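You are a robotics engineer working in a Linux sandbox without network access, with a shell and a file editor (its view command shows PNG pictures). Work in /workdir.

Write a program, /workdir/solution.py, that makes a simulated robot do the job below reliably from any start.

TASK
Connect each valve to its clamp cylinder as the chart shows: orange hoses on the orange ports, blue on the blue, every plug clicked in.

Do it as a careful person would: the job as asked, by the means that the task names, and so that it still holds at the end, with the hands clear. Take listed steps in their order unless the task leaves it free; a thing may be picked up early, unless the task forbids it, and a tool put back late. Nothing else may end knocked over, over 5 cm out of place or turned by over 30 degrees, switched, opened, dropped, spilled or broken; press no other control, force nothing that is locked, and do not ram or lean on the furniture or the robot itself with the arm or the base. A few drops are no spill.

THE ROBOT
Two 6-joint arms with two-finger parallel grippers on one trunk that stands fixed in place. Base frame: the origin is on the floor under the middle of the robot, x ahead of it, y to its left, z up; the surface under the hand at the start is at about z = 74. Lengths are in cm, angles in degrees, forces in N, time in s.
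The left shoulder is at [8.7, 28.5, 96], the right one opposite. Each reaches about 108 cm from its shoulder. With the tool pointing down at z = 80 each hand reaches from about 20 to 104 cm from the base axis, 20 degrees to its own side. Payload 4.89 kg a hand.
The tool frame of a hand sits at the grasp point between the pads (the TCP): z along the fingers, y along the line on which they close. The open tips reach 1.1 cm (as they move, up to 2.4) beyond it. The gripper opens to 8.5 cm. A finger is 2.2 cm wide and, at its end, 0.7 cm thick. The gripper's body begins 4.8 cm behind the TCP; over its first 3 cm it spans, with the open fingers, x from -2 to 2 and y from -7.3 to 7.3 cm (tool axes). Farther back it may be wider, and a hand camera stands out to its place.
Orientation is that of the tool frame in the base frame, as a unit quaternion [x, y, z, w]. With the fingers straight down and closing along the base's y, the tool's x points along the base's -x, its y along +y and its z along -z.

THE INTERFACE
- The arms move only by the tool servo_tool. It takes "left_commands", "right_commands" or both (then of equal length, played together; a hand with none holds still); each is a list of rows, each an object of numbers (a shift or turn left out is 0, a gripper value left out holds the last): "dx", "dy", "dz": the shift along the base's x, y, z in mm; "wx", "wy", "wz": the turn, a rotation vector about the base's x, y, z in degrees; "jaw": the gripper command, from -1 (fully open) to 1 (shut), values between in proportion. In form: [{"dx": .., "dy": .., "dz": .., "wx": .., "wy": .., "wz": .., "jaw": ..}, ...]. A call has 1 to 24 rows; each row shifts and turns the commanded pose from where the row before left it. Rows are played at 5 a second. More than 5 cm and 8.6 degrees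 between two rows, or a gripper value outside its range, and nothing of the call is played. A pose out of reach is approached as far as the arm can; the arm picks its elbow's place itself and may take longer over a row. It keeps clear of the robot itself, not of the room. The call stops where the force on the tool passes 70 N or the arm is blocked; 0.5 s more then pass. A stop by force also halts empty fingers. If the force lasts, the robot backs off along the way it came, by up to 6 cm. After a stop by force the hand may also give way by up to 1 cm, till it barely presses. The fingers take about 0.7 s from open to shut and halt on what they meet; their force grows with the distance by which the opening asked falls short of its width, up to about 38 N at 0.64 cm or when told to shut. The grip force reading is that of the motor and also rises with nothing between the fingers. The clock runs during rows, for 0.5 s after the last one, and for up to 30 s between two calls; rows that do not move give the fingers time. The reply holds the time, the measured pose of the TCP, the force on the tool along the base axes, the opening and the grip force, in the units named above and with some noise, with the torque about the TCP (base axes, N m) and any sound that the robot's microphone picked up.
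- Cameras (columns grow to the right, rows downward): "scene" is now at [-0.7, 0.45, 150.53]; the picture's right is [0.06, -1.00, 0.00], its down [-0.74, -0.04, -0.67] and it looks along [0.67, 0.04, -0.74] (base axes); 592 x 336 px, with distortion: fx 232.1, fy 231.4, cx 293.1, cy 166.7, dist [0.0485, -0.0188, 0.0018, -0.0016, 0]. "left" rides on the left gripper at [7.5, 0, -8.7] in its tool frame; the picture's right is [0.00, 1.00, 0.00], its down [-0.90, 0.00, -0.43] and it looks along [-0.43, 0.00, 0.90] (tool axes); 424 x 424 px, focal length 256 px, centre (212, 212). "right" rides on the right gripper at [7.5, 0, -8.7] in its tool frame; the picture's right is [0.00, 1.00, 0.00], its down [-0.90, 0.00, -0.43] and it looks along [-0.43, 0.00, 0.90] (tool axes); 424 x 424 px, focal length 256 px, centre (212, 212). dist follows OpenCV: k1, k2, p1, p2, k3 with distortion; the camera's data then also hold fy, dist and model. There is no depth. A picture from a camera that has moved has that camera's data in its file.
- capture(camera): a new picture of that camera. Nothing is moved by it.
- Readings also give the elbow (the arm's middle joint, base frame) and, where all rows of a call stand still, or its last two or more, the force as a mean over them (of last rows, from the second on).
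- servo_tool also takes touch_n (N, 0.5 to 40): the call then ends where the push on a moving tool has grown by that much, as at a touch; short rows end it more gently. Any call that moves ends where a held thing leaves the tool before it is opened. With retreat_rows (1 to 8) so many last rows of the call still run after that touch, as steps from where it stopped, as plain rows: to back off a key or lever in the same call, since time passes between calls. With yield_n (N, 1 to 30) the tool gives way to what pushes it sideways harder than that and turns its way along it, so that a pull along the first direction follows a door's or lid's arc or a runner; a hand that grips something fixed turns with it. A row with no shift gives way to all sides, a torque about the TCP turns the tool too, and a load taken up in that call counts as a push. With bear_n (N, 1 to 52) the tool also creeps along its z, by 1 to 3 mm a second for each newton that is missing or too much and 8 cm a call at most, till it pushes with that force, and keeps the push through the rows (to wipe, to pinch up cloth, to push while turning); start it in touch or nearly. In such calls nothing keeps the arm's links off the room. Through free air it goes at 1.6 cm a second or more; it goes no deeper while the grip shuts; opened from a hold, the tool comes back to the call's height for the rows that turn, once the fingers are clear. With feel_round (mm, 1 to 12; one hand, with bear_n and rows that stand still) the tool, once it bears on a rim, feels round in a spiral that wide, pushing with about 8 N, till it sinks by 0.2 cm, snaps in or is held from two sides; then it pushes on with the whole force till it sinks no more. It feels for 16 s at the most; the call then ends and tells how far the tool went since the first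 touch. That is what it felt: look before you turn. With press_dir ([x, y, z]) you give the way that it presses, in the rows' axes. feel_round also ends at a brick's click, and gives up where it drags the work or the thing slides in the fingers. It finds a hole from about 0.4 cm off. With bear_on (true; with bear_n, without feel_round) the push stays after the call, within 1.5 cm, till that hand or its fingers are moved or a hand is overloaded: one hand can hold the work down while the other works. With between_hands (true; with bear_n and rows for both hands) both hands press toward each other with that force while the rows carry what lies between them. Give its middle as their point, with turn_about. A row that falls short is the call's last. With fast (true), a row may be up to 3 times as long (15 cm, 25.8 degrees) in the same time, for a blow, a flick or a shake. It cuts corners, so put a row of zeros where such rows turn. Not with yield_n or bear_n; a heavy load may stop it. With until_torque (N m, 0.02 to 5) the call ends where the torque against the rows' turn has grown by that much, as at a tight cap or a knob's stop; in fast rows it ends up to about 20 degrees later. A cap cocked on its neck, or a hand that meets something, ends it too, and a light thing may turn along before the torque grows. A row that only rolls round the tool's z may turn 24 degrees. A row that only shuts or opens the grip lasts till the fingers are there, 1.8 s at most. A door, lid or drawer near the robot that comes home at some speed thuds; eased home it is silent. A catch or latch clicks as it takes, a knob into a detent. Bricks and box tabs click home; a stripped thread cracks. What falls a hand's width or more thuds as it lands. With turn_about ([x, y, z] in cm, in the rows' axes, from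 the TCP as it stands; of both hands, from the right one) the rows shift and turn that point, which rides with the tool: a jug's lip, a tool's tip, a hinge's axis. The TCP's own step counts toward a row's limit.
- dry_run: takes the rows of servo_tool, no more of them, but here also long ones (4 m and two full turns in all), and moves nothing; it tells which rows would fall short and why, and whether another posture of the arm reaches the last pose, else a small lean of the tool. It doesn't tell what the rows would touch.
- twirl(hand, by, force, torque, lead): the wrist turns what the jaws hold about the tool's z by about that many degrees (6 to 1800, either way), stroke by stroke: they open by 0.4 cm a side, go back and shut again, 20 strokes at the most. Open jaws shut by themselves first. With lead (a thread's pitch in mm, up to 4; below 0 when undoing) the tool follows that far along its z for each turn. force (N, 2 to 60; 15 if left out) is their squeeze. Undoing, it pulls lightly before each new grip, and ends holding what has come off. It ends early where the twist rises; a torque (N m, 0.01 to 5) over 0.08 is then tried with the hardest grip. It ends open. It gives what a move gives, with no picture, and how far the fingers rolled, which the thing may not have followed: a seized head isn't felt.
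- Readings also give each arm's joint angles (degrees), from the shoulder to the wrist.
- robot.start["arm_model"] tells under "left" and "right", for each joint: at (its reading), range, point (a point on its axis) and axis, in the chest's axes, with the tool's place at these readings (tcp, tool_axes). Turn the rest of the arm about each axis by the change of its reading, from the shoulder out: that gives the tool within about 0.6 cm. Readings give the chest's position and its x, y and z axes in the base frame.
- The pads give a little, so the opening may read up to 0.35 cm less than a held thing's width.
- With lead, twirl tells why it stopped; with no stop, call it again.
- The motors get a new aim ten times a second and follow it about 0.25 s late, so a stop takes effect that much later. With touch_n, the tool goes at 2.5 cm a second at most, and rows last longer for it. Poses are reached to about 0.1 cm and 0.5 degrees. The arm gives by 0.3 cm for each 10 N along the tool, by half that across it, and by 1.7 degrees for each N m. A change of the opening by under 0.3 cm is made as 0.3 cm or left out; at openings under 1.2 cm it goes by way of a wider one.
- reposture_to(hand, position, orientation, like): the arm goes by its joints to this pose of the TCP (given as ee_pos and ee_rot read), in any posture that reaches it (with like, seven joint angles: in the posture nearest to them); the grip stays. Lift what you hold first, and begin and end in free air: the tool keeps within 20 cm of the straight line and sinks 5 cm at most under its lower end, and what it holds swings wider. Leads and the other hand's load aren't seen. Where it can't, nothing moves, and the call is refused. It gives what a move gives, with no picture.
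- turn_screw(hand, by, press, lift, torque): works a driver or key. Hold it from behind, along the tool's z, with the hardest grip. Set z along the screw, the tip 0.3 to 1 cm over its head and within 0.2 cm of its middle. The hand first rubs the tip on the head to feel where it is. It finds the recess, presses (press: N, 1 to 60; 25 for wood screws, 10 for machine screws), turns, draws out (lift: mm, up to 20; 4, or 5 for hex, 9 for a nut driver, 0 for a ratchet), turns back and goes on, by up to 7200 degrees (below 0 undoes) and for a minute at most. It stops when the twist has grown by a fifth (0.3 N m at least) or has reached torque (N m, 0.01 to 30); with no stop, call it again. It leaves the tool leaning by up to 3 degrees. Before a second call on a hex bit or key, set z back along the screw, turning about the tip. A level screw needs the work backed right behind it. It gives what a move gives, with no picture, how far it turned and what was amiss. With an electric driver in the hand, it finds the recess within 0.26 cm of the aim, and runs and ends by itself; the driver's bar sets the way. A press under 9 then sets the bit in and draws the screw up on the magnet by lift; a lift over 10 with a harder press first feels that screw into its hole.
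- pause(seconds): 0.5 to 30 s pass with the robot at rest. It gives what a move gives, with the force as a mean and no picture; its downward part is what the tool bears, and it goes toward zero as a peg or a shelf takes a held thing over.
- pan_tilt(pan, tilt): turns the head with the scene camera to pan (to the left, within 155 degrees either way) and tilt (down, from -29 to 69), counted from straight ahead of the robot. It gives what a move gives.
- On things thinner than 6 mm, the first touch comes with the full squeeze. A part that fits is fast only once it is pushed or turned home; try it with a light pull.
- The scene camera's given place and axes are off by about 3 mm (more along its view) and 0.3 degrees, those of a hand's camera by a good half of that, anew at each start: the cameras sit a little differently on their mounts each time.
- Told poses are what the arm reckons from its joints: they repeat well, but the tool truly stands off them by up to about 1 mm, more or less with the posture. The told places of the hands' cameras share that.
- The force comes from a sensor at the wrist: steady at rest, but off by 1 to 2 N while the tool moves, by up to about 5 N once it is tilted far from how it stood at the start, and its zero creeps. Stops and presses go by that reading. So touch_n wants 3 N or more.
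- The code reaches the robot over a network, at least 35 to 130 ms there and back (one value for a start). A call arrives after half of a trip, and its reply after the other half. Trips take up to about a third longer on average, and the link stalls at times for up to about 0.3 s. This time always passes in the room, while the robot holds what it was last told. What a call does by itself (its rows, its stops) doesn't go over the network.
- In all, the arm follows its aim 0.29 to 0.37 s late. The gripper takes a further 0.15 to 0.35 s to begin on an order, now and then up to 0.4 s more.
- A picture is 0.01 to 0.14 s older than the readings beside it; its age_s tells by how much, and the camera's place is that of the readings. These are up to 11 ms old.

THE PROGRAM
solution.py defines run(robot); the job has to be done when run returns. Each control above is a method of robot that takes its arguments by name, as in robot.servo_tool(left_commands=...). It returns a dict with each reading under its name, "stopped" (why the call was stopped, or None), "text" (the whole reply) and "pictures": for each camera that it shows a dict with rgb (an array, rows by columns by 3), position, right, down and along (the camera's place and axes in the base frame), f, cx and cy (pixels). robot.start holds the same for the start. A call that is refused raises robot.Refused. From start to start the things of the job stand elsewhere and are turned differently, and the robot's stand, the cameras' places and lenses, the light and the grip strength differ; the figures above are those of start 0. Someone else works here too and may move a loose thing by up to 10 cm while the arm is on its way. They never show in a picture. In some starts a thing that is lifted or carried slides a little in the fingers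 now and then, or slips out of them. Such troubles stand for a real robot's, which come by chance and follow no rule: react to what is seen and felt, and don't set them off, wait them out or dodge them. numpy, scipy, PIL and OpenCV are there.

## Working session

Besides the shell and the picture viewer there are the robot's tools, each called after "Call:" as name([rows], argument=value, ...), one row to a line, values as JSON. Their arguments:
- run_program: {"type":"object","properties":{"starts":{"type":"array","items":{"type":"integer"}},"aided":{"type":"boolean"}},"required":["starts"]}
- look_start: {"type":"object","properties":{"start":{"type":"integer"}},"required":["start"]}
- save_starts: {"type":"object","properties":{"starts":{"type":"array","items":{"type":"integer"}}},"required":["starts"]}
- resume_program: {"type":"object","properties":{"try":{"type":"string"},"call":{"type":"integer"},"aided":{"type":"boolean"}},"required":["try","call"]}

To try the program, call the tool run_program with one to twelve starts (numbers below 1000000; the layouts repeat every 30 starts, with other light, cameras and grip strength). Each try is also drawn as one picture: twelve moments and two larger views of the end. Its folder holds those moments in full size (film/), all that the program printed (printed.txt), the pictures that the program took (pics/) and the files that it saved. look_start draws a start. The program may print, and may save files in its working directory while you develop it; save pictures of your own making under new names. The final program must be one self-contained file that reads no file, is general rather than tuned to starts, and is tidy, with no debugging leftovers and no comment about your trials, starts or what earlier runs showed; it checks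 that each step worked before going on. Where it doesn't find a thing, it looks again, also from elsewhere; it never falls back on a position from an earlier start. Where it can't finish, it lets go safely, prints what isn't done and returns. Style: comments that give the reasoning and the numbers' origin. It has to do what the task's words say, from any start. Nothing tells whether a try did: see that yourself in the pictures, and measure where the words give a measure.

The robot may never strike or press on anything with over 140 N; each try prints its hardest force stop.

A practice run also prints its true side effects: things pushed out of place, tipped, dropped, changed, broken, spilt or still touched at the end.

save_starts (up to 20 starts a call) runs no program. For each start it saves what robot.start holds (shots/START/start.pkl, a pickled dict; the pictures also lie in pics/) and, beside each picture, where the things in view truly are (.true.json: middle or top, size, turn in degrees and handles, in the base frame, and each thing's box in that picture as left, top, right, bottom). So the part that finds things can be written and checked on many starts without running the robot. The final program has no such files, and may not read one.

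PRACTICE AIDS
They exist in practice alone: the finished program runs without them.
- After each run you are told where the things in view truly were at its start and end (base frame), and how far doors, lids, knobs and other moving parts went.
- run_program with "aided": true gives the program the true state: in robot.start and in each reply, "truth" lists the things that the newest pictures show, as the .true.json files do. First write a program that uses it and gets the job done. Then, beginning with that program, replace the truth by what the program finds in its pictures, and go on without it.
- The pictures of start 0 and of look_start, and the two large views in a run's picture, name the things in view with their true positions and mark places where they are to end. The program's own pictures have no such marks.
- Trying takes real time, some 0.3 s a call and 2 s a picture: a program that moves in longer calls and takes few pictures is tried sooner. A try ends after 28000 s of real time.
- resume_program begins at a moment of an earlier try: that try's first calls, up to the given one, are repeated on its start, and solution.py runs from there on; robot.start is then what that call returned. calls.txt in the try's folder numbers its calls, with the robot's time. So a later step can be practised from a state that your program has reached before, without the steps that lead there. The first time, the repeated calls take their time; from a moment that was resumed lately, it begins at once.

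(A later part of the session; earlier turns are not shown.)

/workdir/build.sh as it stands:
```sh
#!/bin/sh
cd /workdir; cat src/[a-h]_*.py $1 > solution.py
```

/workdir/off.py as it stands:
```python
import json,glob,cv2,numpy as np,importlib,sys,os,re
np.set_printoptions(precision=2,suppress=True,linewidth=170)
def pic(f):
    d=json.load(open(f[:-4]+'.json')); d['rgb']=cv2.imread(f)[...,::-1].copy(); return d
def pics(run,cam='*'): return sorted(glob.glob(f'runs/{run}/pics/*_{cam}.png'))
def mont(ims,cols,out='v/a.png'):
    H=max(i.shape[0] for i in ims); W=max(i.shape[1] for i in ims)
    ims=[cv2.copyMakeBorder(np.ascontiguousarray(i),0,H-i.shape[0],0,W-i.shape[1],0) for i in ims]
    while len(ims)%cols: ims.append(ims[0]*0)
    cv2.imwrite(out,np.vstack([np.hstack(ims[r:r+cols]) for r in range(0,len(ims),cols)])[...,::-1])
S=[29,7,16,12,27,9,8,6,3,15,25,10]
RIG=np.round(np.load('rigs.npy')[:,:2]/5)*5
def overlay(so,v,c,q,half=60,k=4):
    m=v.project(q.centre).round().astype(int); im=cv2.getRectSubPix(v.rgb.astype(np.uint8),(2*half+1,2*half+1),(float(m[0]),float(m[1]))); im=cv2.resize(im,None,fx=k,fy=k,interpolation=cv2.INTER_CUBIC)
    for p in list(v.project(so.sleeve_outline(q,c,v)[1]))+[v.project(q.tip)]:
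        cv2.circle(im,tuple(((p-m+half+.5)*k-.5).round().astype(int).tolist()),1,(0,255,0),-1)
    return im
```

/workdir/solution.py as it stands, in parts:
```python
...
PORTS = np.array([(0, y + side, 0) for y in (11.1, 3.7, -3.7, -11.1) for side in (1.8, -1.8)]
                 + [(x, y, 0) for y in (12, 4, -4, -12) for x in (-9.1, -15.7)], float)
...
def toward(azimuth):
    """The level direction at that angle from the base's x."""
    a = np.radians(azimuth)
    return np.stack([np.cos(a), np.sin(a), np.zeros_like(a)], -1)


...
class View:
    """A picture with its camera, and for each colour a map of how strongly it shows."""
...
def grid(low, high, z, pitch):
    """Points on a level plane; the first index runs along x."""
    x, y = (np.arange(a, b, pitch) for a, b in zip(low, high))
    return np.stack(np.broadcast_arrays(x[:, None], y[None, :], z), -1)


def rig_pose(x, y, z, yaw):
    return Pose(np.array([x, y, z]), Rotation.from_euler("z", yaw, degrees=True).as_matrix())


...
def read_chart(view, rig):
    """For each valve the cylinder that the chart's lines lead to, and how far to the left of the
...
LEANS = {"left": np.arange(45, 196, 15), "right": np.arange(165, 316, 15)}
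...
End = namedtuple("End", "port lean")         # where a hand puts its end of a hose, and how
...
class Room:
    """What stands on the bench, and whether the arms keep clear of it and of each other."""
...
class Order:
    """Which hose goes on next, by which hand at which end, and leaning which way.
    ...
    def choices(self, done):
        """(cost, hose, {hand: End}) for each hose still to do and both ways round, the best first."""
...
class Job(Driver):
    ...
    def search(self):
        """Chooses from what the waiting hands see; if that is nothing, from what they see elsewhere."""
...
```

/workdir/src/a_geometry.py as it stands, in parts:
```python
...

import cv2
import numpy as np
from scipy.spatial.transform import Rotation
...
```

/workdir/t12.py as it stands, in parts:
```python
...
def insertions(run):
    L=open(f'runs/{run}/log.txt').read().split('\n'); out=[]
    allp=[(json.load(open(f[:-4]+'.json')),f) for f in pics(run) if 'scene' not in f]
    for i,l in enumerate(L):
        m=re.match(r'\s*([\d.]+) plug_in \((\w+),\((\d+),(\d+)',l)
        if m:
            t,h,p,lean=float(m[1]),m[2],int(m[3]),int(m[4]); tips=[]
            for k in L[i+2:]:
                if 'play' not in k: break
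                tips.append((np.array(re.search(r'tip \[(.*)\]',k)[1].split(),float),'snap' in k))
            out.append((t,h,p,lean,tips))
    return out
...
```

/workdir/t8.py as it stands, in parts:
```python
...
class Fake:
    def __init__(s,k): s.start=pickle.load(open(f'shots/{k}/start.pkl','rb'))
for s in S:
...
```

View /workdir/runs/018_start0/film.png

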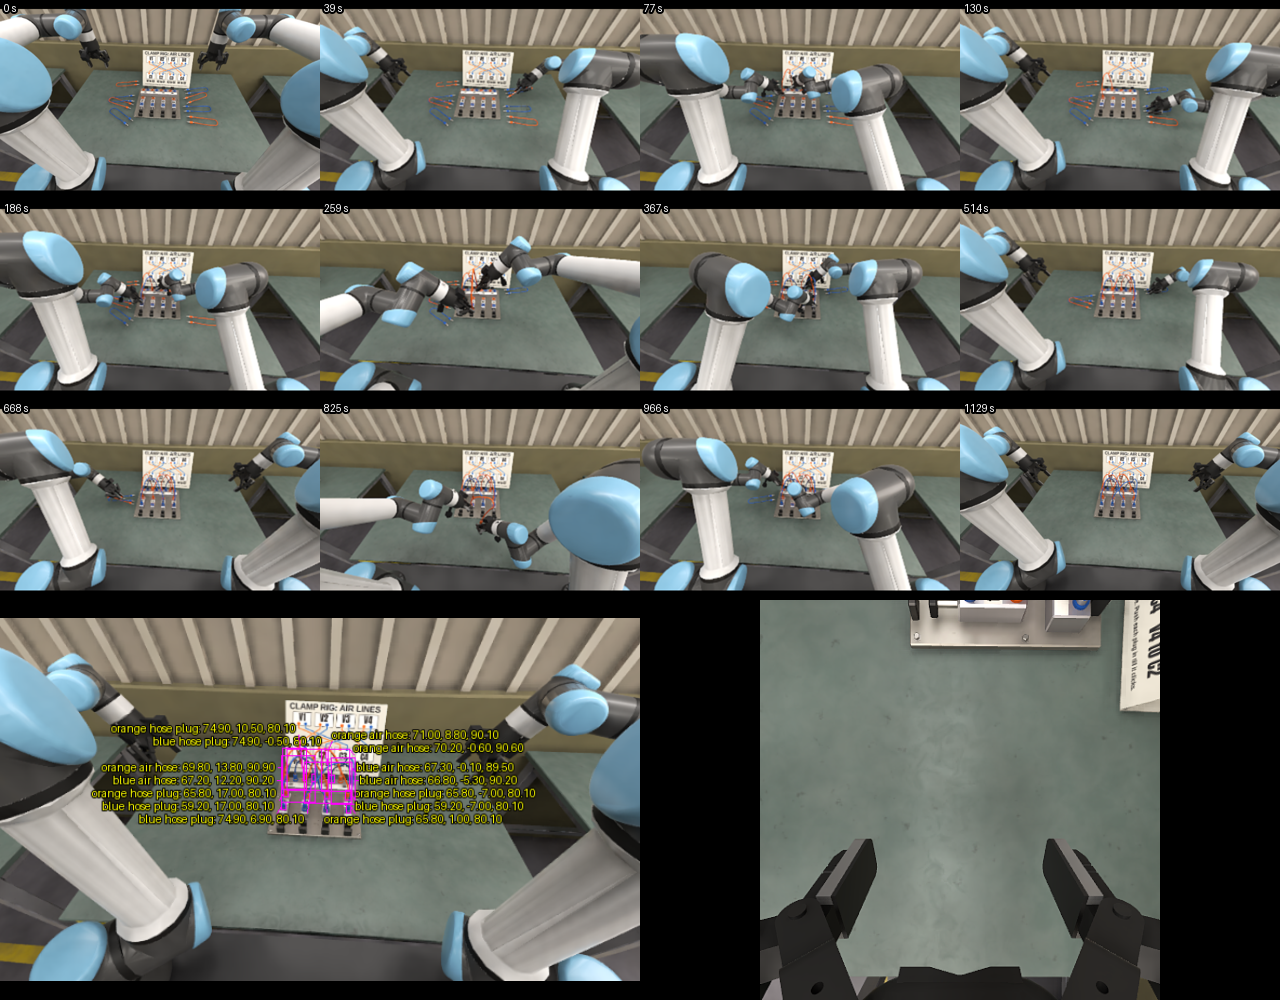

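```bash
cd /workdir && cat > t15.py <<'E'
import re,glob,numpy as np,sys
np.set_printoptions(precision=2,suppress=True,linewidth=200)
from solution import PORTS,toward
import matplotlib; matplotlib.use('Agg'); import matplotlib.pyplot as plt
def vec(s): return np.array(list(map(float,s.split())))
ev=[]
for f in sorted(glob.glob(f'runs/{sys.argv[1]}_*/log.txt')):
    cur=None
    for l in open(f):
        m=re.search(r'plug_in (\w+) \((\d+),(\d+)\) port off \[(.*)\]',l)
        if m: cur=dict(run=f.split('/')[1],t=float(l.split()[0]),hand=m[1],port=int(m[2]),lean=int(m[3]),off=vec(m[4]),pr=[],seat=None); ev.append(cur)
        m=re.search(r'play \w+ (\{.*\}|\[.*\]) \| (.*?) \| (.*?) ?F \[(.*?)\] tip \[(.*?)\]',l)
        if m and cur and not cur.get('end'): cur['pr'].append((m[1],vec(m[4]),vec(m[5])-PORTS[cur['port']]-cur['off'],m[3]))
        if 'SEAT' in l: cur['seat']=vec(re.search(r'\[(.*)\]',l)[1]); cur['end']=1
        if 'TROUBLE in plug_in' in l: cur['end']=1
pts=[]
for e in ev:
    F=np.array([toward(e['lean']),toward(e['lean']+90),[0,0,1]]).T
    if e['seat'] is not None:
        for o,f,t,h in e['pr']:
            if "8}" in o: pts.append(np.r_[t@F-e['seat']])
    else:
        print(e['run'][4:],e['t'],e['hand'][0],e['port'],e['lean'],' '.join(('%.2f'%t[2] if '8}' in o else '[%.2f]'%t[2]) for o,f,t,h in e['pr']),'F0',e['pr'][0][1] if e['pr'] else '')
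pts=np.array(pts); s=np.array([e['seat'] for e in ev if e['seat'] is not None]); print(len(s),s.mean(0),s.std(0))
try:
    fig,a=plt.subplots(1,2,figsize=(11,4)); a[0].plot(pts[:,0],pts[:,2],'.'); a[0].grid(); a[1].hist(s[:,0],20); plt.savefig('v/a.png',dpi=80)
except Exception as x: print(x)
E
python3 t15.py 018
```

```text
Traceback (most recent call last):
  File "/workdir/t15.py", line 4, in <module>
    import matplotlib; matplotlib.use('Agg'); import matplotlib.pyplot as plt
    ^^^^^^^^^^^^^^^^^
ModuleNotFoundError: No module named 'matplotlib'
```

```bash
cd /workdir && python3 - <<'E'
s=open('t15.py').read()
s=s.replace("import matplotlib; matplotlib.use('Agg'); import matplotlib.pyplot as plt\n","import cv2\n")
s=s[:s.index('try:')]+'''im=np.full((400,800,3),255,np.uint8)
for x in np.arange(-.8,.81,.1): cv2.line(im,(int(400+x*500),0),(int(400+x*500),400),(0,0,255) if abs(x)<.01 else (220,220,220))
for z in np.arange(.4,1.81,.1): cv2.line(im,(0,int((1.8-z)*280)),(800,int((1.8-z)*280)),(0,0,255) if abs(z-1.4)<.01 else (220,220,220))
for p in pts: cv2.circle(im,(int(400+p[0]*500),int((1.8-p[2])*280)),2,(0,0,0),-1)
cv2.imwrite('v/a.png',im)
'''
open('t15.py','w').write(s)
E
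python3 t15.py 018
```

```text
start0 550.8 r 13 195 -0.13 0.03 0.09 0.10 0.10 0.10 0.10 F0 [-1.3 -0.2  1.2]
start0 710.9 r 12 165 0.09 0.10 -0.26 0.13 -0.24 0.12 0.10 F0 [-1.8 -1.   3. ]
start0 781.2 r 12 165 -0.25 0.15 -0.24 0.14 0.13 0.15 0.15 F0 [-1.9 -1.7  4.3]
start0 853.4 r 12 165 0.00 0.04 -0.01 0.02 -0.12 0.02 0.04 F0 [-1.9 -1.3  3.3]
start0 924.5 r 12 165 -0.21 0.01 -0.32 [-0.73] [-0.88] -0.02 0.02 -0.02 0.00 F0 [-4.6 -2.1  3.4]
start12 88.2 l 8 135 0.09 0.10 -0.11 0.11 0.12 0.10 0.10 F0 [-1.  -1.   0.3]
start12 501.5 r 5 285 -0.25 0.14 -0.16 0.12 0.10 0.13 0.14 F0 [-0.5  1.5  5.6]
start12 574.0 r 5 285 -0.20 0.09 0.10 0.12 0.07 0.08 0.07 F0 [-1.5  0.1  6.3]
start12 632.6 r 5 285 -0.04 0.12 -0.07 0.12 0.09 0.11 0.09 F0 [0.  1.  4.3]
start12 880.6 l 11 165 -0.34 [-0.83] [-0.96] 0.00 -0.56 [-0.85] [-1.02] -0.03 -0.03 -0.03 -0.05 F0 [ 0.9 -0.7  0.6]
start12 964.8 l 5 75 -0.24 0.01 0.04 0.09 0.05 0.06 0.06 F0 [-1.5 -1.6  4.1]
start12 1031.9 l 11 165 0.08 0.10 -0.06 0.10 -0.50 [-0.67] [-0.86] 0.05 0.03 F0 [ 0.7 -0.3  0.4]
start12 1099.9 r 5 285 0.33 0.35 0.24 0.31 0.26 0.26 0.29 F0 [-0.6  0.2  9.6]
start12 1158.1 l 5 75 -0.09 0.10 -0.19 0.07 0.05 0.03 0.05 F0 [-1.1  0.4  3.8]
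start12 1216.2 l 11 165 -0.62 [-0.79] [-0.96] -0.01 -0.04 -0.02 -0.02 -0.03 -0.05 F0 [ 1.  -0.7 -3. ]
start16 249.9 r 2 195 0.05 -0.16 0.11 -0.15 0.10 0.04 0.10 F0 [ 0.  -3.2  2.3]
start16 326.9 r 6 255 -0.26 -0.24 0.11 0.12 0.11 0.08 0.11 F0 [-0.3 -0.3  3.8]
start16 396.9 l 2 105 -0.02 -0.45 [-0.74] [-1.24] F0 [ 3.9 -0.3  2.7]
start16 783.5 r 6 255 -0.25 0.11 -0.22 0.11 0.12 0.10 0.09 F0 [-1.  -0.4  3.7]
start16 867.7 r 6 255 -0.04 0.09 -0.27 0.10 0.10 0.09 0.08 F0 [-1.9 -1.5  2.4]
start16 943.6 r 6 255 0.09 0.09 -0.22 0.10 0.11 0.12 0.10 F0 [-1.  -1.3  2.7]
start16 1122.3 l 1 90 -0.26 0.17 -0.16 0.16 0.13 0.15 0.15 F0 [ 4.  -2.3  6.4]
start16 1283.7 r 13 195 -0.56 [-0.92] [-1.11] -0.63 [-0.98] [-1.08] -0.24 -0.22 -0.24 -0.23 -0.22 F0 [ 0.8 -3.4 -2.7]
start16 1378.5 l 1 90 0.15 0.17 -0.21 0.12 -0.05 0.13 0.13 F0 [ 2.6 -1.1  4.7]
start16 1446.8 l 1 90 -0.19 0.11 -0.20 0.12 0.11 0.13 0.09 F0 [5.5 0.2 5.4]
start16 1513.1 r 13 195 0.11 -0.26 0.17 0.03 0.16 0.14 0.14 F0 [ 0.6 -3.6  3.8]
start16 1586.1 l 1 90 -0.28 0.05 -0.13 0.05 0.05 0.09 0.05 F0 [3.6 0.5 5.9]
start16 1667.7 l 1 90 -0.19 0.13 -0.04 0.13 0.10 0.15 -0.02 F0 [ 3.9 -1.2  5.4]
start16 1749.1 l 1 90 0.13 0.12 0.08 0.09 -0.11 0.09 0.07 F0 [ 3.6 -0.4  4.4]
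start29 241.5 l 4 195 -0.01 0.03 -0.19 0.01 0.01 0.00 0.02 F0 [-0.1  0.   1.4]
start29 477.2 l 15 135 -0.13 0.03 -0.39 [-0.84] [-0.95] 0.01 0.02 0.02 0.02 F0 [-0.2  1.7  1.3]
start29 555.3 l 15 135 -0.27 -0.04 -0.69 [-0.92] [-1.04] -0.06 -0.05 -0.05 -0.06 F0 [1.  0.3 0.4]
start3 564.9 r 6 270 0.04 0.06 -0.17 0.09 -0.15 0.06 0.06 F0 [ 0.5 -0.2  1.4]
start3 862.4 l 1 90 -0.16 -0.12 -0.35 [-1.05] [-1.35] -0.17 -0.22 -0.17 -0.22 F0 [-0.8 -0.8  5. ]
start7 672.6 l 1 90 0.29 0.28 0.18 0.20 0.22 0.16 0.18 F0 [ 4.3 -4.9  6.1]
start7 730.7 l 1 90 0.10 0.21 0.14 0.19 0.26 0.26 0.09 F0 [ 3.1 -2.4  3.7]
start7 805.2 l 1 90 0.09 0.22 0.26 0.21 0.33 0.24 0.20 F0 [ 2.9 -2.3  3.3]
start7 873.8 l 1 90 0.14 0.19 0.05 0.15 0.30 0.22 0.06 F0 [ 2.6 -1.8  2.4]
start7 934.2 l 1 90 0.18 0.24 0.12 0.23 0.31 0.22 0.23 F0 [ 3.4 -2.   2.9]
start7 992.8 l 1 90 0.08 0.22 0.08 0.17 0.27 0.27 0.18 F0 [ 2.9 -1.6  3.8]
start7 1059.8 l 1 90 0.04 0.17 0.17 0.19 0.27 0.27 0.13 F0 [ 3.  -2.   3.4]
116 [-0.08  0.01 -1.37] [0.1  0.05 0.09]
```

View /workdir/v/a.png

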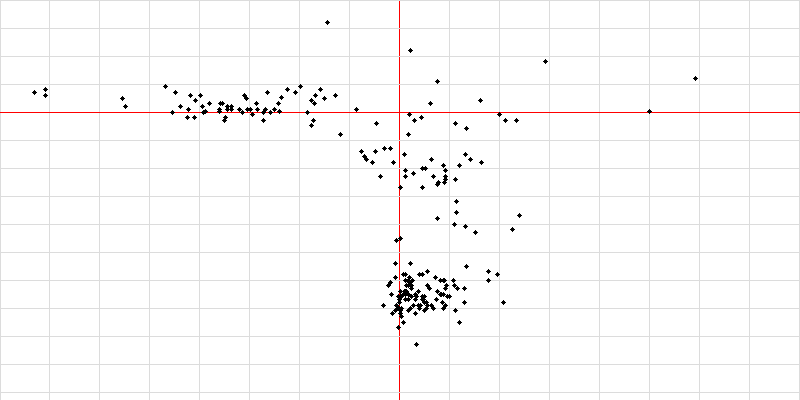

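```bash
cd /workdir && ./lf 018_start12 810 930; echo; ./lf 018_start29 420 660 | grep -v "t8} | r[567]"; ls runs/018_start29/pics | wc -l; head -5 runs/018_start29/calls.txt; ls runs/018_start29/ runs/018_start29/film
```

```text
 814.8 TROUBLE in let_go : a move ended early: out of reach
 814.8 recover 
 814.8 let_go 
 820.2 TROUBLE in let_go : a move ended early: out of reach
 820.2 recover 
 820.2 let_go 
 832.0 pick 
 832.0 -> (Loose(Plug[71.05 12.91 74.77][ 0.17 -0.99 0. ],1,side1,w1,x0),left,Grasp(2.2,slant42,[-0.5 0. 1.97],2.1),[3])
 840.3 left t5} | None | F [-1. -1.6 0.2] tcp [70.84 13.98 76.47]
 841.6 grip left Plug[-0.61 0. 2.03][ 0.66 -0. 0.75] gap 1.60 seen None
 853.6 hand_over 
 853.6 -> ((90,360,270,0.98),[1],Plug[ 45.38 -10.09 86. ][-0.16 0. -0.99])
 870.5 right t5} | None | F [0.8 1. 1. ] tcp [ 45.6 -11.22 87.39]
 872.0 grip right Plug[-0.15 -0. 1.62][ 0.65 -0. 0.76] gap 1.60 seen None
 872.0 connect 
 880.6 grip left Plug[-0.61 0. 2.03][ 0.66 -0. 0.75] gap 1.60 seen None
 880.6 grip right Plug[-0.15 -0. 1.62][ 0.65 -0. 0.76] gap 1.60 seen None
 880.6 plug_in left (11,165) port off [ 0.09 0. -0.02]
 884.5 left t8} | r8 touch | F [ 0.9 -0.7 0.6] tip [-15.57 4.03 -0.36]
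 888.1 left t30} | r15 touch | F [-0.7 -0.7 2.8] tip [-15.57 4. -0.85]
 892.0 left wig | None | F [-5.4 1.1 29.1] tip [-15.52 4.01 -0.98]
 897.4 left t8} | r7 touch | F [ 0.5 -0.8 -0.2] tip [-15.22 3.8 -0.02]
 901.9 left t8} | r9 touch | F [ 4.8 -1.3 -4.4] tip [-15.55 4.02 -0.58]
 905.5 left t30} | r15 touch | F [-0.5 0.2 2.9] tip [-15.5 4. -0.87]
 909.3 left wig | None | F [-2. 2. 27.2] tip [-15.38 3.97 -1.04]
 914.7 left t8} | r6 touch | F [ 0.4 -0.6 0. ] tip [-15.04 3.82 -0.05]
 918.6 left t8} | r6 touch | F [ 0.2 -0.9 0.7] tip [-16.06 4.14 -0.05]
 922.6 left t8} | r7 touch | F [-0.4 -1.2 0.3] tip [-15.48 3.67 -0.05]
 926.6 left t8} | r6 touch | F [ 0.2 -0.4 0.4] tip [-15.28 4.17 -0.07]
 927.6 TROUBLE in plug_in : the plug did not click in
 927.6 recover 

 427.5 pick 
 427.5 -> (Loose(Plug[81.4 30.42 74.8 ][-0.45 -0.9 -0. ],1,side1,w1,x0),left,Grasp(0.0,slant36,[-0.57 0. 1.89],3.2),[3])
 438.0 left t5} | None | F [ 0.4 -0.2 0.3] tcp [81.74 31.33 76.47]
 439.5 grip left Plug[-0.58 0. 1.8 ][ 0.59 -0. 0.81] gap 1.60 seen None
 450.3 hand_over 
 450.3 -> ((90,360,270,0.12),[1],Plug[55.44 5.03 86. ][-0.16 0. -0.99])
 467.9 right t5} | None | F [-0.5 0.1 3.3] tcp [55.58 2.11 87.37]
 469.4 grip right Plug[-0.12 0. 1.69][ 0.65 -0. 0.76] gap 1.60 seen None
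 469.4 connect 
 477.2 grip left Plug[-0.58 0. 1.8 ][ 0.59 -0. 0.81] gap 1.60 seen None
 477.2 grip right Plug[-0.12 0. 1.69][ 0.65 -0. 0.76] gap 1.60 seen None
 477.2 plug_in left (15,135) port off [-0.07 -0.04 -0.1 ]
 489.9 left t8} | r9 touch | F [ 0.5 -0.3 1.6] tip [-15.74 -12.02 -0.49]
 494.0 left t30} | r18 touch | F [ 0.6 -0.7 3.8] tip [-15.73 -12.06 -0.94]
 498.0 left wig | None | F [-1. -0.8 29.2] tip [-15.69 -12.09 -1.05]
 517.7 TROUBLE in plug_in : the plug did not click in
 517.7 recover 
 521.1 hand_over 
 521.1 -> ((270,180,90,0.12),[2],Plug[48.44 5.03 86. ][ 0.16 -0. -0.99])
 525.6 let_go 
 537.5 left t5} | None | F [0.6 0.1 0. ] tcp [48.43 6.34 87.43]
 539.1 grip left Plug[-0.06 -0. 1.62][0.65 0. 0.76] gap 1.60 seen None
 539.1 connect 
 546.8 grip left Plug[-0.06 -0. 1.62][0.65 0. 0.76] gap 1.60 seen None
 546.8 grip right Plug[-0.12 0. 1.69][ 0.65 -0. 0.76] gap 1.60 seen None
 546.8 plug_in right (5,270) port off [-0.09 -0.19 -0.16]
 550.7 right t8} | r8 touch | F [-0.9 -2.3 4.5] tip [-0.07 -5.7 -0.52]
 555.3 right t30} | r20 touch | snap F [-1.7 -2.3 6. ] tip [-0.04 -5.7 -1.47]
 555.3 SEAT right slant40 [ 0.01 0.05 -1.31]
 555.3 plug_in left (15,135) port off [-0.06 -0.08 -0.1 ]
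 567.9 left t8} | r9 touch | F [ 3.2 -1.4 -3.8] tip [-15.7 -12.08 -0.79]
 572.0 left t30} | r17 touch | F [0. 0.1 3.3] tip [-15.68 -12.09 -1.02]
 575.9 left wig | None | F [-0.5 -0.4 28.3] tip [-15.66 -12.11 -1.14]
 596.1 TROUBLE in plug_in : the plug did not click in
 596.1 recover 
 599.3 right {} | None | pop F [-0.9 0. 2.6] tip [ 0.01 -5.71 2.56]
 602.6 hand_over 
 602.6 -> ((270,180,90,0.12),[2],Plug[48.44 5.03 86. ][ 0.16 -0. -0.99])
 607.2 let_go 
 619.0 left t5} | None | F [ 0.7 -0.4 -0.4] tcp [48.3 6.32 87.39]
 620.4 grip left Plug[-0.09 -0. 1.69][ 0.64 -0. 0.77] gap 1.60 seen None
 620.4 connect 
 628.1 grip left Plug[-0.09 -0. 1.69][ 0.64 -0. 0.77] gap 1.60 seen None
 628.1 grip right Plug[-0.12 0. 1.69][ 0.65 -0. 0.76] gap 1.60 seen None
 628.1 plug_in right (5,270) port off [-0.12 -0.18 -0.19]
 640.6 right t8} | r9 touch | F [ 1.2 1. -0.5] tip [-0.06 -5.73 -0.82]
 645.2 right t30} | r20 touch | snap F [-0.8 1.4 5.4] tip [-0.04 -5.73 -1.51]
 645.2 SEAT right slant40 [ 0.05 0.09 -1.31]
 645.2 plug_in left (15,135) port off [-0.08 -0.07 -0.1 ]
 649.2 left t8} | r9 touch | F [ 1.4 -0.2 -3.4] tip [-15.66 -12.1 -0.81]
 653.1 left t30} | r17 touch | F [ 1.2 -0.2 2.4] tip [-15.65 -12.13 -1.03]
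 657.1 left wig | None | snap F [-2.8 2.6 29.3] tip [-15.61 -12.11 -1.42]
 658.1 SEAT left slant40 [-0.14 -0.08 -1.28]
 658.1 let_go 
330
1 4.5 s servo_tool
2 7.7 s servo_tool
3 7.8 s capture
4 9.1 s servo_tool
5 12.1 s servo_tool
runs/018_start29/:
calls.txt
film
film.png
log.txt
pics
printed.txt
solution.py

runs/018_start29/film:
00_0s.png
01_40s.png
02_83s.png
03_128s.png
04_187s.png
05_267s.png
06_336s.png
07_465s.png
08_641s.png
09_793s.png
10_928s.png
11_1070s.png
```

```bash
cd /workdir && ls runs/018_start29/pics | head -5; grep capture runs/018_start29/calls.txt | sed -n 1,4p; cat >> off.py <<'E'
def pics_at(run,t0,t1=None):
    t1=t0+.6 if t1 is None else t1
    caps=[l.split() for l in open(f'runs/{run}/calls.txt') if 'capture' in l]
    fs=sorted(f for f in glob.glob(f'runs/{run}/pics/*.png'))
    fs=fs[len(fs)-len(caps):]
    return [f for f,c in zip(fs,caps) if t0-.6<=float(c[1])<=t1]
E
python3 - <<'E'
from off import *
fs=pics_at('018_start29',477.2)+pics_at('018_start12',880.6)+pics_at('018_start16',1283.7); print(fs)
mont([pic(f)['rgb'] for f in fs],3)
E
```

```text
000_left.json
000_left.png
000_right.json
000_right.png
000_scene.json
3 7.8 s capture
7 15.3 s capture
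9 21.1 s capture
11 27.8 s capture
['runs/018_start29/pics/283_left.png', 'runs/018_start29/pics/284_right.png', 'runs/018_start12/pics/563_left.png', 'runs/018_start12/pics/564_right.png', 'runs/018_start16/pics/728_left.png', 'runs/018_start16/pics/732_left.png']
```

View /workdir/v/a.png

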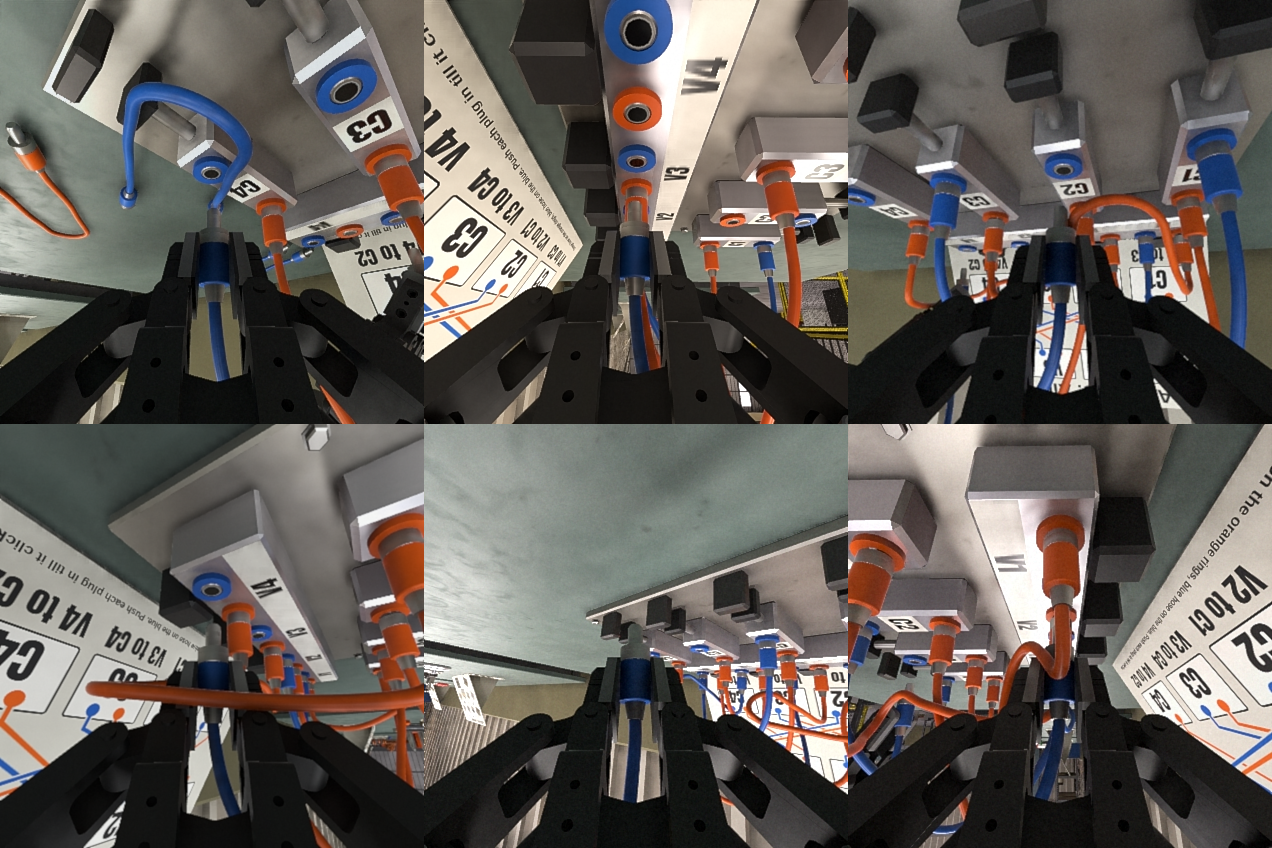

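```bash
cd /workdir && ./build.sh && cat > t16.py <<'E'
from off import *
import pickle,sys
from solution import *
class Fake:
    def __init__(s,k): s.start=pickle.load(open(f'shots/{k}/start.pkl','rb'))
R=dict(zip(S,[RIG[s] for s in S])); R[0]=np.array([75.,5])
for s in [0,3,7,12,16,27,29]:
    j=Job(Fake(s)); j.room=Room(rig_pose(*R[s],79,0))
    links,m=read_chart(View(pic(pics(f'018_start{s}','left')[2])),j.room.rig); j.room.chart=(m-21,m+21); o=Order(j.room,j.hands,links)
    def show(done,ends):
        return ' '.join('%s%d@%d(%.1f,%.1f)'%(h.name[0],e.port,e.lean,o.strain[h,e.port][list(LEANS[h.name]).index(e.lean)],np.array(o.overlap[h,e.port])[list(LEANS[h.name]).index(e.lean),list(done)].sum()) for h,e in ends.items())
    print('start',s,R[s],'chart',round(m,1),'total',round(o.to_come[frozenset()],1))
    done=frozenset(); out=[]
    for k in range(8):
        c,hose,ends=o.choices(done)[0]; out.append(show(done,ends)); done|={hose}
    print('  plan ',' | '.join(out))
    L=re.findall(r'plug_in (\w+) \((\d+),(\d+)\)|(SEAT)|(TROUBLE in plug_in)|(pick)',open(f'runs/018_start{s}/log.txt').read())
    done=set(); out=[]; cur=set()
    for h,p,l,seat,tr,pk in L:
        if h:
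            hand=j.left if h=='left' else j.right; hose=[k for k in range(8) if int(p) in o.ports[k]][0]
            out.append(show(done-{hose},{hand:End(int(p),int(l))})); cur={hose}
        if tr: out[-1]+='X'
        if pk: done|=cur; out.append('|')
    print('  real ',*out)
E
python3 t16.py
```

```text
start 0 [75.  5.] chart -5.6 total 13.8
  plan  l8@120(0.0,0.0) r2@225(0.0,0.0) | l9@105(0.1,0.0) r3@225(0.0,0.0) | l0@120(0.0,0.0) r12@225(0.0,0.0) | l14@165(0.1,0.0) r4@285(0.4,0.0) | l15@135(0.0,0.0) r5@285(0.4,2.2) | l10@195(0.4,0.4) r6@270(0.2,0.0) | l1@90(0.2,8.6) r13@195(0.1,0.0) | l11@180(0.3,0.0) r7@240(0.0,0.0)
  real  | r2@225(0.0,0.0) l8@120(0.0,0.0) | r3@225(0.0,0.0) l9@105(0.1,0.0) | r4@285(0.4,0.0) l14@165(0.1,0.0) | l15@135(0.0,0.0) r5@285(0.4,2.2) | l10@195(0.4,0.4) r6@270(0.2,0.0) | r13@195(0.1,0.0)X r13@195(0.1,0.0) l1@90(0.2,0.1) | l0@120(0.0,0.0) r12@165(0.4,10.5)X l0@120(0.0,0.0) r12@165(0.4,10.5)X l0@120(0.0,0.0) r12@165(0.4,10.5)X l0@120(0.0,0.0) r12@165(0.4,10.5)X l0@120(0.0,0.0) r12@165(0.4,10.5) | l11@180(0.3,0.0) r7@240(0.0,0.0)
start 3 [75. -5.] chart -1.8 total 13.8
  plan  l8@120(0.0,0.0) r2@225(0.0,0.0) | l9@120(0.1,0.0) r3@225(0.0,0.0) | l0@120(0.0,0.0) r12@240(0.0,0.0) | l14@165(0.1,0.0) r4@285(0.4,0.0) | l15@135(0.0,0.0) r5@285(0.4,2.2) | l10@195(0.4,0.4) r6@270(0.2,0.0) | l1@90(0.2,8.6) r13@180(0.3,0.0) | l11@165(0.1,0.0) r7@240(0.0,0.0)
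  real  | r2@225(0.0,0.0) l8@120(0.0,0.0) | r3@225(0.0,0.0) l9@120(0.1,0.0) | l0@120(0.0,0.0) r12@240(0.0,0.0) | r4@285(0.4,0.0) l14@165(0.1,0.0) | l15@135(0.0,0.0) r5@285(0.4,2.2) | l10@195(0.4,0.4) r6@270(0.2,0.0)X l10@195(0.4,0.4) r6@270(0.2,0.0) | r7@240(0.0,0.0) l11@165(0.1,0.0) | r13@180(0.3,0.0) l1@90(0.2,8.6)X |
start 7 [90. -0.] chart 3.9 total 22.8
  plan  l5@135(0.0,0.0) r15@225(0.0,0.0) | l4@135(0.0,0.0) r14@285(0.7,0.0) | l8@135(0.0,0.0) r2@195(0.1,0.0) | l9@135(0.0,0.0) r3@195(0.1,9.4) | l0@120(0.0,0.0) r12@165(0.4,0.0) | l10@195(0.4,0.4) r6@255(0.1,0.5) | l1@90(1.7,8.6) r13@195(0.1,0.0) | l11@165(0.1,0.0) r7@240(0.0,0.0)
  real  | r15@225(0.0,0.0) l5@135(0.0,0.0) | l4@135(0.0,0.0) r14@285(0.7,0.0) | r2@195(0.1,0.0) l8@135(0.0,0.0) | r3@195(0.1,9.4) l9@135(0.0,0.0) | l10@195(0.4,0.4) r6@255(0.1,0.5) | r12@165(0.4,0.0) l0@120(0.0,0.0) | r7@240(0.0,0.0) l11@165(0.1,0.0) | l1@90(1.7,8.6)X l1@90(1.7,8.6)X r13@195(0.1,0.0) l1@90(1.7,8.6)X r13@195(0.1,0.0) l1@90(1.7,8.6)X l1@90(1.7,8.6)X l1@90(1.7,8.6)X r13@195(0.1,0.0) l1@90(1.7,8.6)X
start 12 [ 75. -10.] chart -2.7 total 13.9
  plan  l8@135(0.0,0.0) r2@225(0.0,0.0) | l9@120(0.0,0.0) r3@225(0.0,0.0) | l0@120(0.0,0.0) r12@240(0.0,0.0) | l14@165(0.1,0.0) r4@285(0.4,0.0) | l15@135(0.0,0.0) r5@285(0.4,2.2) | l10@195(0.4,0.4) r6@270(0.2,0.0) | l1@90(0.2,8.6) r13@165(0.4,0.0) | l11@165(0.1,0.0) r7@240(0.0,0.0)
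  real  | r2@225(0.0,0.0) l8@135(0.0,0.0)X r12@240(0.0,0.0) l0@135(0.0,0.0) | r2@285(0.4,0.3) l8@135(0.0,0.0) | r3@270(0.2,0.0) l9@120(0.0,0.0) | l14@165(0.1,0.0) r4@285(0.4,0.0) | r5@285(0.4,2.2)X l15@135(0.0,0.0) r5@285(0.4,2.2)X r5@285(0.4,2.2)X l1@90(0.2,8.6) r13@255(0.1,0.0) | l10@195(0.4,11.2) r6@270(0.2,0.0) | l11@165(0.1,0.0)X r15@255(0.1,0.0) l5@75(0.7,21.7)X r7@240(0.0,0.0) l11@165(0.1,0.0)X r5@285(0.4,13.1)X l5@75(0.7,21.7)X l11@165(0.1,0.0)X
start 16 [90.  0.] chart 1.6 total 22.8
  plan  l5@135(0.0,0.0) r15@225(0.0,0.0) | l4@135(0.0,0.0) r14@285(0.7,0.0) | l8@135(0.0,0.0) r2@195(0.1,0.0) | l9@135(0.0,0.0) r3@195(0.1,9.4) | l0@120(0.0,0.0) r12@165(0.4,0.0) | l10@195(0.4,0.4) r6@255(0.1,0.5) | l1@90(1.7,8.6) r13@195(0.1,0.0) | l11@165(0.1,0.0) r7@240(0.0,0.0)
  real  | l15@135(0.0,0.0) r5@255(0.1,0.0) | l4@135(0.0,0.0) r14@285(0.7,0.0) | r2@195(0.1,0.0)X l10@135(0.0,0.0) r6@255(0.1,0.5)X l2@105(0.1,0.0)X r2@195(0.1,0.0) l8@135(0.0,0.0) | r3@195(0.1,9.4) l9@135(0.0,0.0) | r12@165(0.4,0.0) l0@120(0.0,0.0) | l10@195(0.4,0.4) r6@255(0.1,0.5)X l10@195(0.4,0.4) r6@255(0.1,0.5)X l10@195(0.4,0.4) r6@255(0.1,0.5)X l10@195(0.4,0.4) r6@255(0.1,0.5) | l1@90(1.7,8.6)X l11@165(0.1,0.0) r7@240(0.0,0.0) | r13@195(0.1,0.0)X r13@195(0.1,0.0) l1@90(1.7,8.6)X l1@90(1.7,8.6)X r13@195(0.1,0.0)X r13@195(0.1,0.0) l1@90(1.7,8.6)X r13@195(0.1,0.0) l1@90(1.7,8.6)X r13@195(0.1,0.0) l1@90(1.7,8.6)X
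start 27 [75. 10.] chart 2.6 total 14.0
  plan  l8@120(0.0,0.0) r2@225(0.0,0.0) | l9@105(0.1,0.0) r3@225(0.0,0.0) | l0@120(0.0,0.0) r12@225(0.0,0.0) | l14@165(0.1,0.0) r4@285(0.4,0.0) | l15@120(0.0,0.0) r5@285(0.4,2.2) | l10@195(0.4,0.4) r6@270(0.2,0.0) | l1@90(0.2,8.6) r13@195(0.1,0.0) | l11@195(0.4,0.0) r7@240(0.0,0.0)
  real  | r2@225(0.0,0.0) l8@120(0.0,0.0) | r3@225(0.0,0.0) l9@105(0.1,0.0) | l14@165(0.1,0.0) r4@285(0.4,0.0) | l0@120(0.0,0.0) r12@195(0.1,0.0) | l15@120(0.0,0.0) r5@285(0.4,2.2) | r6@270(0.2,0.0) l10@195(0.4,0.4) | |
start 29 [85.  5.] chart 5.1 total 19.8
  plan  l8@135(0.0,0.0) r2@225(0.0,0.0) | l9@135(0.0,0.0) r3@225(0.0,0.0) | l4@195(0.4,0.2) r14@255(0.1,0.0) | l0@120(0.0,0.0) r12@195(0.1,0.0) | l15@135(0.0,0.0) r5@270(0.3,8.4) | l10@195(0.4,0.4) r6@270(0.2,0.0) | l1@90(0.2,8.6) r13@195(0.1,0.0) | l11@165(0.1,0.0) r7@240(0.0,0.0)
  real  | l8@135(0.0,0.0) r2@225(0.0,0.0) | l9@135(0.0,0.0) r3@225(0.0,0.0) | l4@195(0.4,0.2)X l0@120(0.0,0.0) r12@225(0.0,0.0) | r4@270(0.4,0.0) l14@150(0.0,0.1) | l15@135(0.0,0.0)X r5@270(0.3,8.4) l15@135(0.0,0.0)X r5@270(0.3,8.4) l15@135(0.0,0.0) | r6@270(0.2,0.0) l10@195(0.4,0.4) | | | | | | | | | | | | | |
```

```bash
cd /workdir && python3 - <<'E'
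from off import *
ims=[]
for s in (0,3,7,12,16,27):
    f=sorted(glob.glob(f'runs/018_start{s}/film/*.png'))[-1]; im=cv2.imread(f)[...,::-1]; print(im.shape)
    h,w=im.shape[:2]; ims.append(cv2.resize(im[int(h*.15):int(h*.65),int(w*.33):int(w*.67)],(420,350),interpolation=cv2.INTER_CUBIC))
mont(ims,3)
E
```

```text
(400, 640, 3)
(400, 640, 3)
(400, 640, 3)
(400, 640, 3)
(400, 640, 3)
(400, 640, 3)
```

View /workdir/v/a.png

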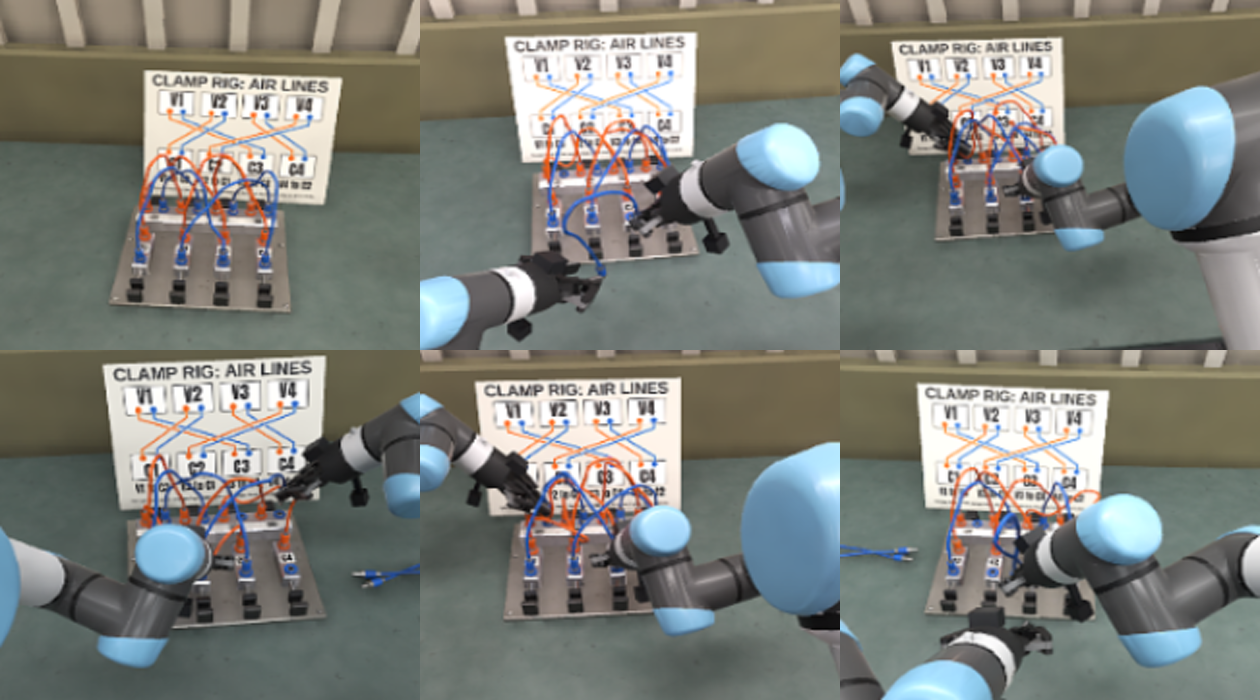

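```bash
cd /workdir && ./lf 018_start9 20 300; echo; ./lf 018_start27 590 900; echo;  ./lf 018_start3 600 640;  ./lf 018_start3 900 1100
```

```text
 27.5 pick 
 27.5 -> (Loose(Plug[44.77 -4.44 74.8 ][ 0.57 0.82 -0. ],0,side1,w1,x0),right,Grasp(0.1,slant42,[-0.5 0. 1.97],3.2),[3])
 36.7 right t5} | None | F [ 1. 2. -0.5] tcp [44.06 -5.4 76.42]
 38.2 grip right Plug[-0.46 0. 1.97][0.67 0. 0.74] gap 1.60 seen None
 51.3 hand_over 
 51.3 -> ((225,135,135,0.15),[1],Plug[48.43 12.42 91. ][ 0.11 -0.11 -0.99])
 61.5 TROUBLE in take : the plug is not where it should be
 61.5 recover 
 61.5 let_go 
 73.2 hand_over 
 73.2 -> ((270,0,90,0.14),[1],Plug[50.4 9.95 86. ][-0.16 -0. -0.99])
 84.7 TROUBLE in take : the plug is not where it should be
 84.7 recover 
 84.7 let_go 
 97.7 hand_over 
 97.7 -> ((225,135,135,0.15),[1],Plug[48.43 12.42 91. ][ 0.11 -0.11 -0.99])
 107.7 TROUBLE in take : the plug is not where it should be
 107.7 recover 
 107.7 let_go 
 119.5 hand_over 
 119.5 -> ((270,0,90,0.14),[1],Plug[50.4 9.95 86. ][-0.16 -0. -0.99])
 130.7 TROUBLE in take : the plug is not where it should be
 130.7 recover 
 130.7 let_go 
 143.1 set_down 
 159.3 let_go 
 167.2 pick 
 167.2 -> (Loose(Plug[ 51.59 -16.83 74.8 ][ 0.43 0.9 -0. ],0,side1,w1,x1),right,Grasp(0.0,slant36,[-0.57 0. 1.89],3.2),[3])
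 175.7 right t5} | None | F [1.5 2.8 0.4] tcp [ 51.18 -17.86 76.66]
 177.2 grip right Plug[-0.55 0. 1.89][0.59 0. 0.81] gap 1.64 seen None
 189.9 hand_over 
 189.9 -> ((225,135,135,0.15),[1],Plug[48.43 12.42 91. ][ 0.11 -0.11 -0.99])
 201.7 TROUBLE in take : the plug could not be measured
 201.7 recover 
 201.7 let_go 
 205.6 TROUBLE in let_go : a move ended early: out of reach
 205.6 recover 
 205.6 let_go 
 207.4 TROUBLE in let_go : a move ended early: out of reach

 602.0 pick 
 602.0 -> (Loose(Plug[ 82.11 -16.63 74.77][0.73 0.68 0. ],1,side1,w1,x0),right,Grasp(1.3,slant42,[-0.5 0. 1.97],2.1),[3])
 611.5 right t5} | None | F [ 2.7 -1.2 1.7] tcp [ 81.13 -17.6 76.49]
 612.9 grip right Plug[-0.44 0. 1.94][ 0.67 -0. 0.74] gap 1.63 seen None
 626.8 hand_over 
 626.8 -> ((225,135,180,0.69),[1],Plug[39.44 12.55 86. ][ 0.11 -0.11 -0.99])
 634.5 TROUBLE in take : the plug is not where it should be
 634.5 recover 
 634.5 let_go 
 644.3 hand_over 
 644.3 -> ((315,45,90,1.16),[1],Plug[44.39 12.55 86. ][-0.11 -0.11 -0.99])
 657.2 TROUBLE in take : the plug is not where it should be
 657.2 recover 
 657.2 let_go 
 670.8 hand_over 
 670.8 -> ((225,135,180,0.69),[1],Plug[39.44 12.55 86. ][ 0.11 -0.11 -0.99])
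 680.1 TROUBLE in take : the plug is not where it should be
 680.1 recover 
 680.1 let_go 
 689.8 hand_over 
 689.8 -> ((315,45,90,1.16),[1],Plug[44.39 12.55 86. ][-0.11 -0.11 -0.99])
 702.8 TROUBLE in take : the plug is not where it should be
 702.8 recover 
 702.8 let_go 
 716.2 set_down 
 732.4 let_go 
 740.6 pick 
 740.6 -> (Loose(Plug[ 46.49 -15.96 74.78][-0.13 0.99 0. ],1,side1,w1,x0),right,Grasp(0.0,slant36,[-0.57 0. 1.89],3.2),[3])
 749.5 right t5} | None | F [1.8 1.3 3.4] tcp [ 46.59 -17.21 76.35]
 750.9 grip right Plug[-0.53 0. 1.83][ 0.59 -0. 0.81] gap 1.63 seen None
 762.2 hand_over 
 762.2 -> ((225,135,180,0.69),[1],Plug[39.44 12.55 86. ][ 0.11 -0.11 -0.99])
 769.9 TROUBLE in take : the plug is not where it should be
 769.9 recover 
 769.9 let_go 
 779.2 hand_over 
 779.2 -> ((315,45,90,1.16),[1],Plug[44.39 12.55 86. ][-0.11 -0.11 -0.99])
 792.2 TROUBLE in take : the plug is not where it should be
 792.2 recover 
 792.2 let_go 
 805.9 hand_over 
 805.9 -> ((225,135,180,0.69),[1],Plug[39.44 12.55 86. ][ 0.11 -0.11 -0.99])
 815.1 TROUBLE in take : the plug is not where it should be

 601.8 hand_over 
 601.8 -> ((135,225,225,0.26),[2],Plug[39.45 -1.57 91. ][ 0.11 0.11 -0.99])
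 607.0 let_go 
 619.1 right t5} | None | F [-0.2 -1.3 0.7] tcp [39.8 -3.19 92.72]
 620.8 grip right Plug[-0. 0. 1.61][0.64 0. 0.76] gap 1.65 seen None
 620.8 connect 
 629.3 grip left Plug[-0.59 0. 1.9 ][ 0.59 -0. 0.81] gap 1.59 seen None
 629.3 grip right Plug[-0. 0. 1.61][0.64 0. 0.76] gap 1.65 seen None
 629.3 plug_in left (10,195) port off [ 0.05 0.28 -0.24]
 633.1 left t8} | r7 touch | F [ 0.4 -1.6 -0.2] tip [-9.06 4.21 -0.43]
 637.7 left t8} | r7 touch | F [0.7 0.4 0.4] tip [-8.71 4.38 -0.23]
 904.2 left t8} | r8 touch | F [ 0.3 -0.3 3. ] tip [ 0.22 9.1 -0.22]
 905.6 TROUBLE in plug_in : the plug did not click in
 905.6 recover 
 908.8 right {} | None | pop F [-0.2 -1.2 -0.3] tip [-15.63 -3.89 2.73]
 912.2 hand_over 
 912.2 -> ((225,135,135,0.57),[2],Plug[39.45 -2.62 86. ][ 0.11 -0.11 -0.99])
 917.6 let_go 
 925.5 TROUBLE in take : the plug could not be measured
 925.5 recover 
 925.5 let_go 
 938.8 hand_over 
 938.8 -> ((225,135,135,0.57),[1],Plug[39.45 -2.62 86. ][ 0.11 -0.11 -0.99])
 949.4 TROUBLE in take : the plug could not be measured
 949.4 recover 
 949.4 let_go 
 962.7 hand_over 
 962.7 -> ((225,135,135,0.57),[1],Plug[39.45 -2.62 86. ][ 0.11 -0.11 -0.99])
 973.3 TROUBLE in take : the plug could not be measured
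 973.3 recover 
 973.3 let_go 
 987.0 hand_over 
 987.0 -> ((225,135,135,0.57),[1],Plug[39.45 -2.62 86. ][ 0.11 -0.11 -0.99])
 997.6 TROUBLE in take : the plug could not be measured
 997.6 recover 
 997.6 let_go 
1010.7 set_down 
1026.9 let_go 
1035.9 pick 
1035.9 -> (Loose(Plug[ 48.18 -31.67 74.79][ 0.17 0.99 -0. ],1,side1,w1,x0),right,Grasp(0.0,slant36,[-0.57 0. 1.89],3.2),[3])
1044.4 right t5} | None | F [-0.1 0. 1.6] tcp [ 47.96 -32.89 76.39]
1046.0 grip right Plug[-0.57 0. 1.96][0.59 0. 0.81] gap 1.59 seen None
1058.7 hand_over 
1058.7 -> ((225,135,135,0.57),[1],Plug[39.45 -2.62 86. ][ 0.11 -0.11 -0.99])
1070.7 TROUBLE in take : the plug could not be measured
```

```bash
cd /workdir && python3 - <<'E'
from off import *
fs=pics('018_start9','right')[2:9]+pics('018_start9','left')[3:]; print([f[-13:] for f in fs])
fs+=sorted(glob.glob('runs/018_start9/film/*.png'))[3:5]
mont([cv2.resize(cv2.imread(f)[...,::-1],(318,318)) for f in fs],4)
E
```

```text
['016_right.png', '018_right.png', '021_right.png', '026_right.png', '094_right.png', '096_right.png', '098_right.png', '/015_left.png', '/037_left.png', '/050_left.png', '/062_left.png', '/074_left.png', '/093_left.png', '/113_left.png', '/115_left.png']
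```

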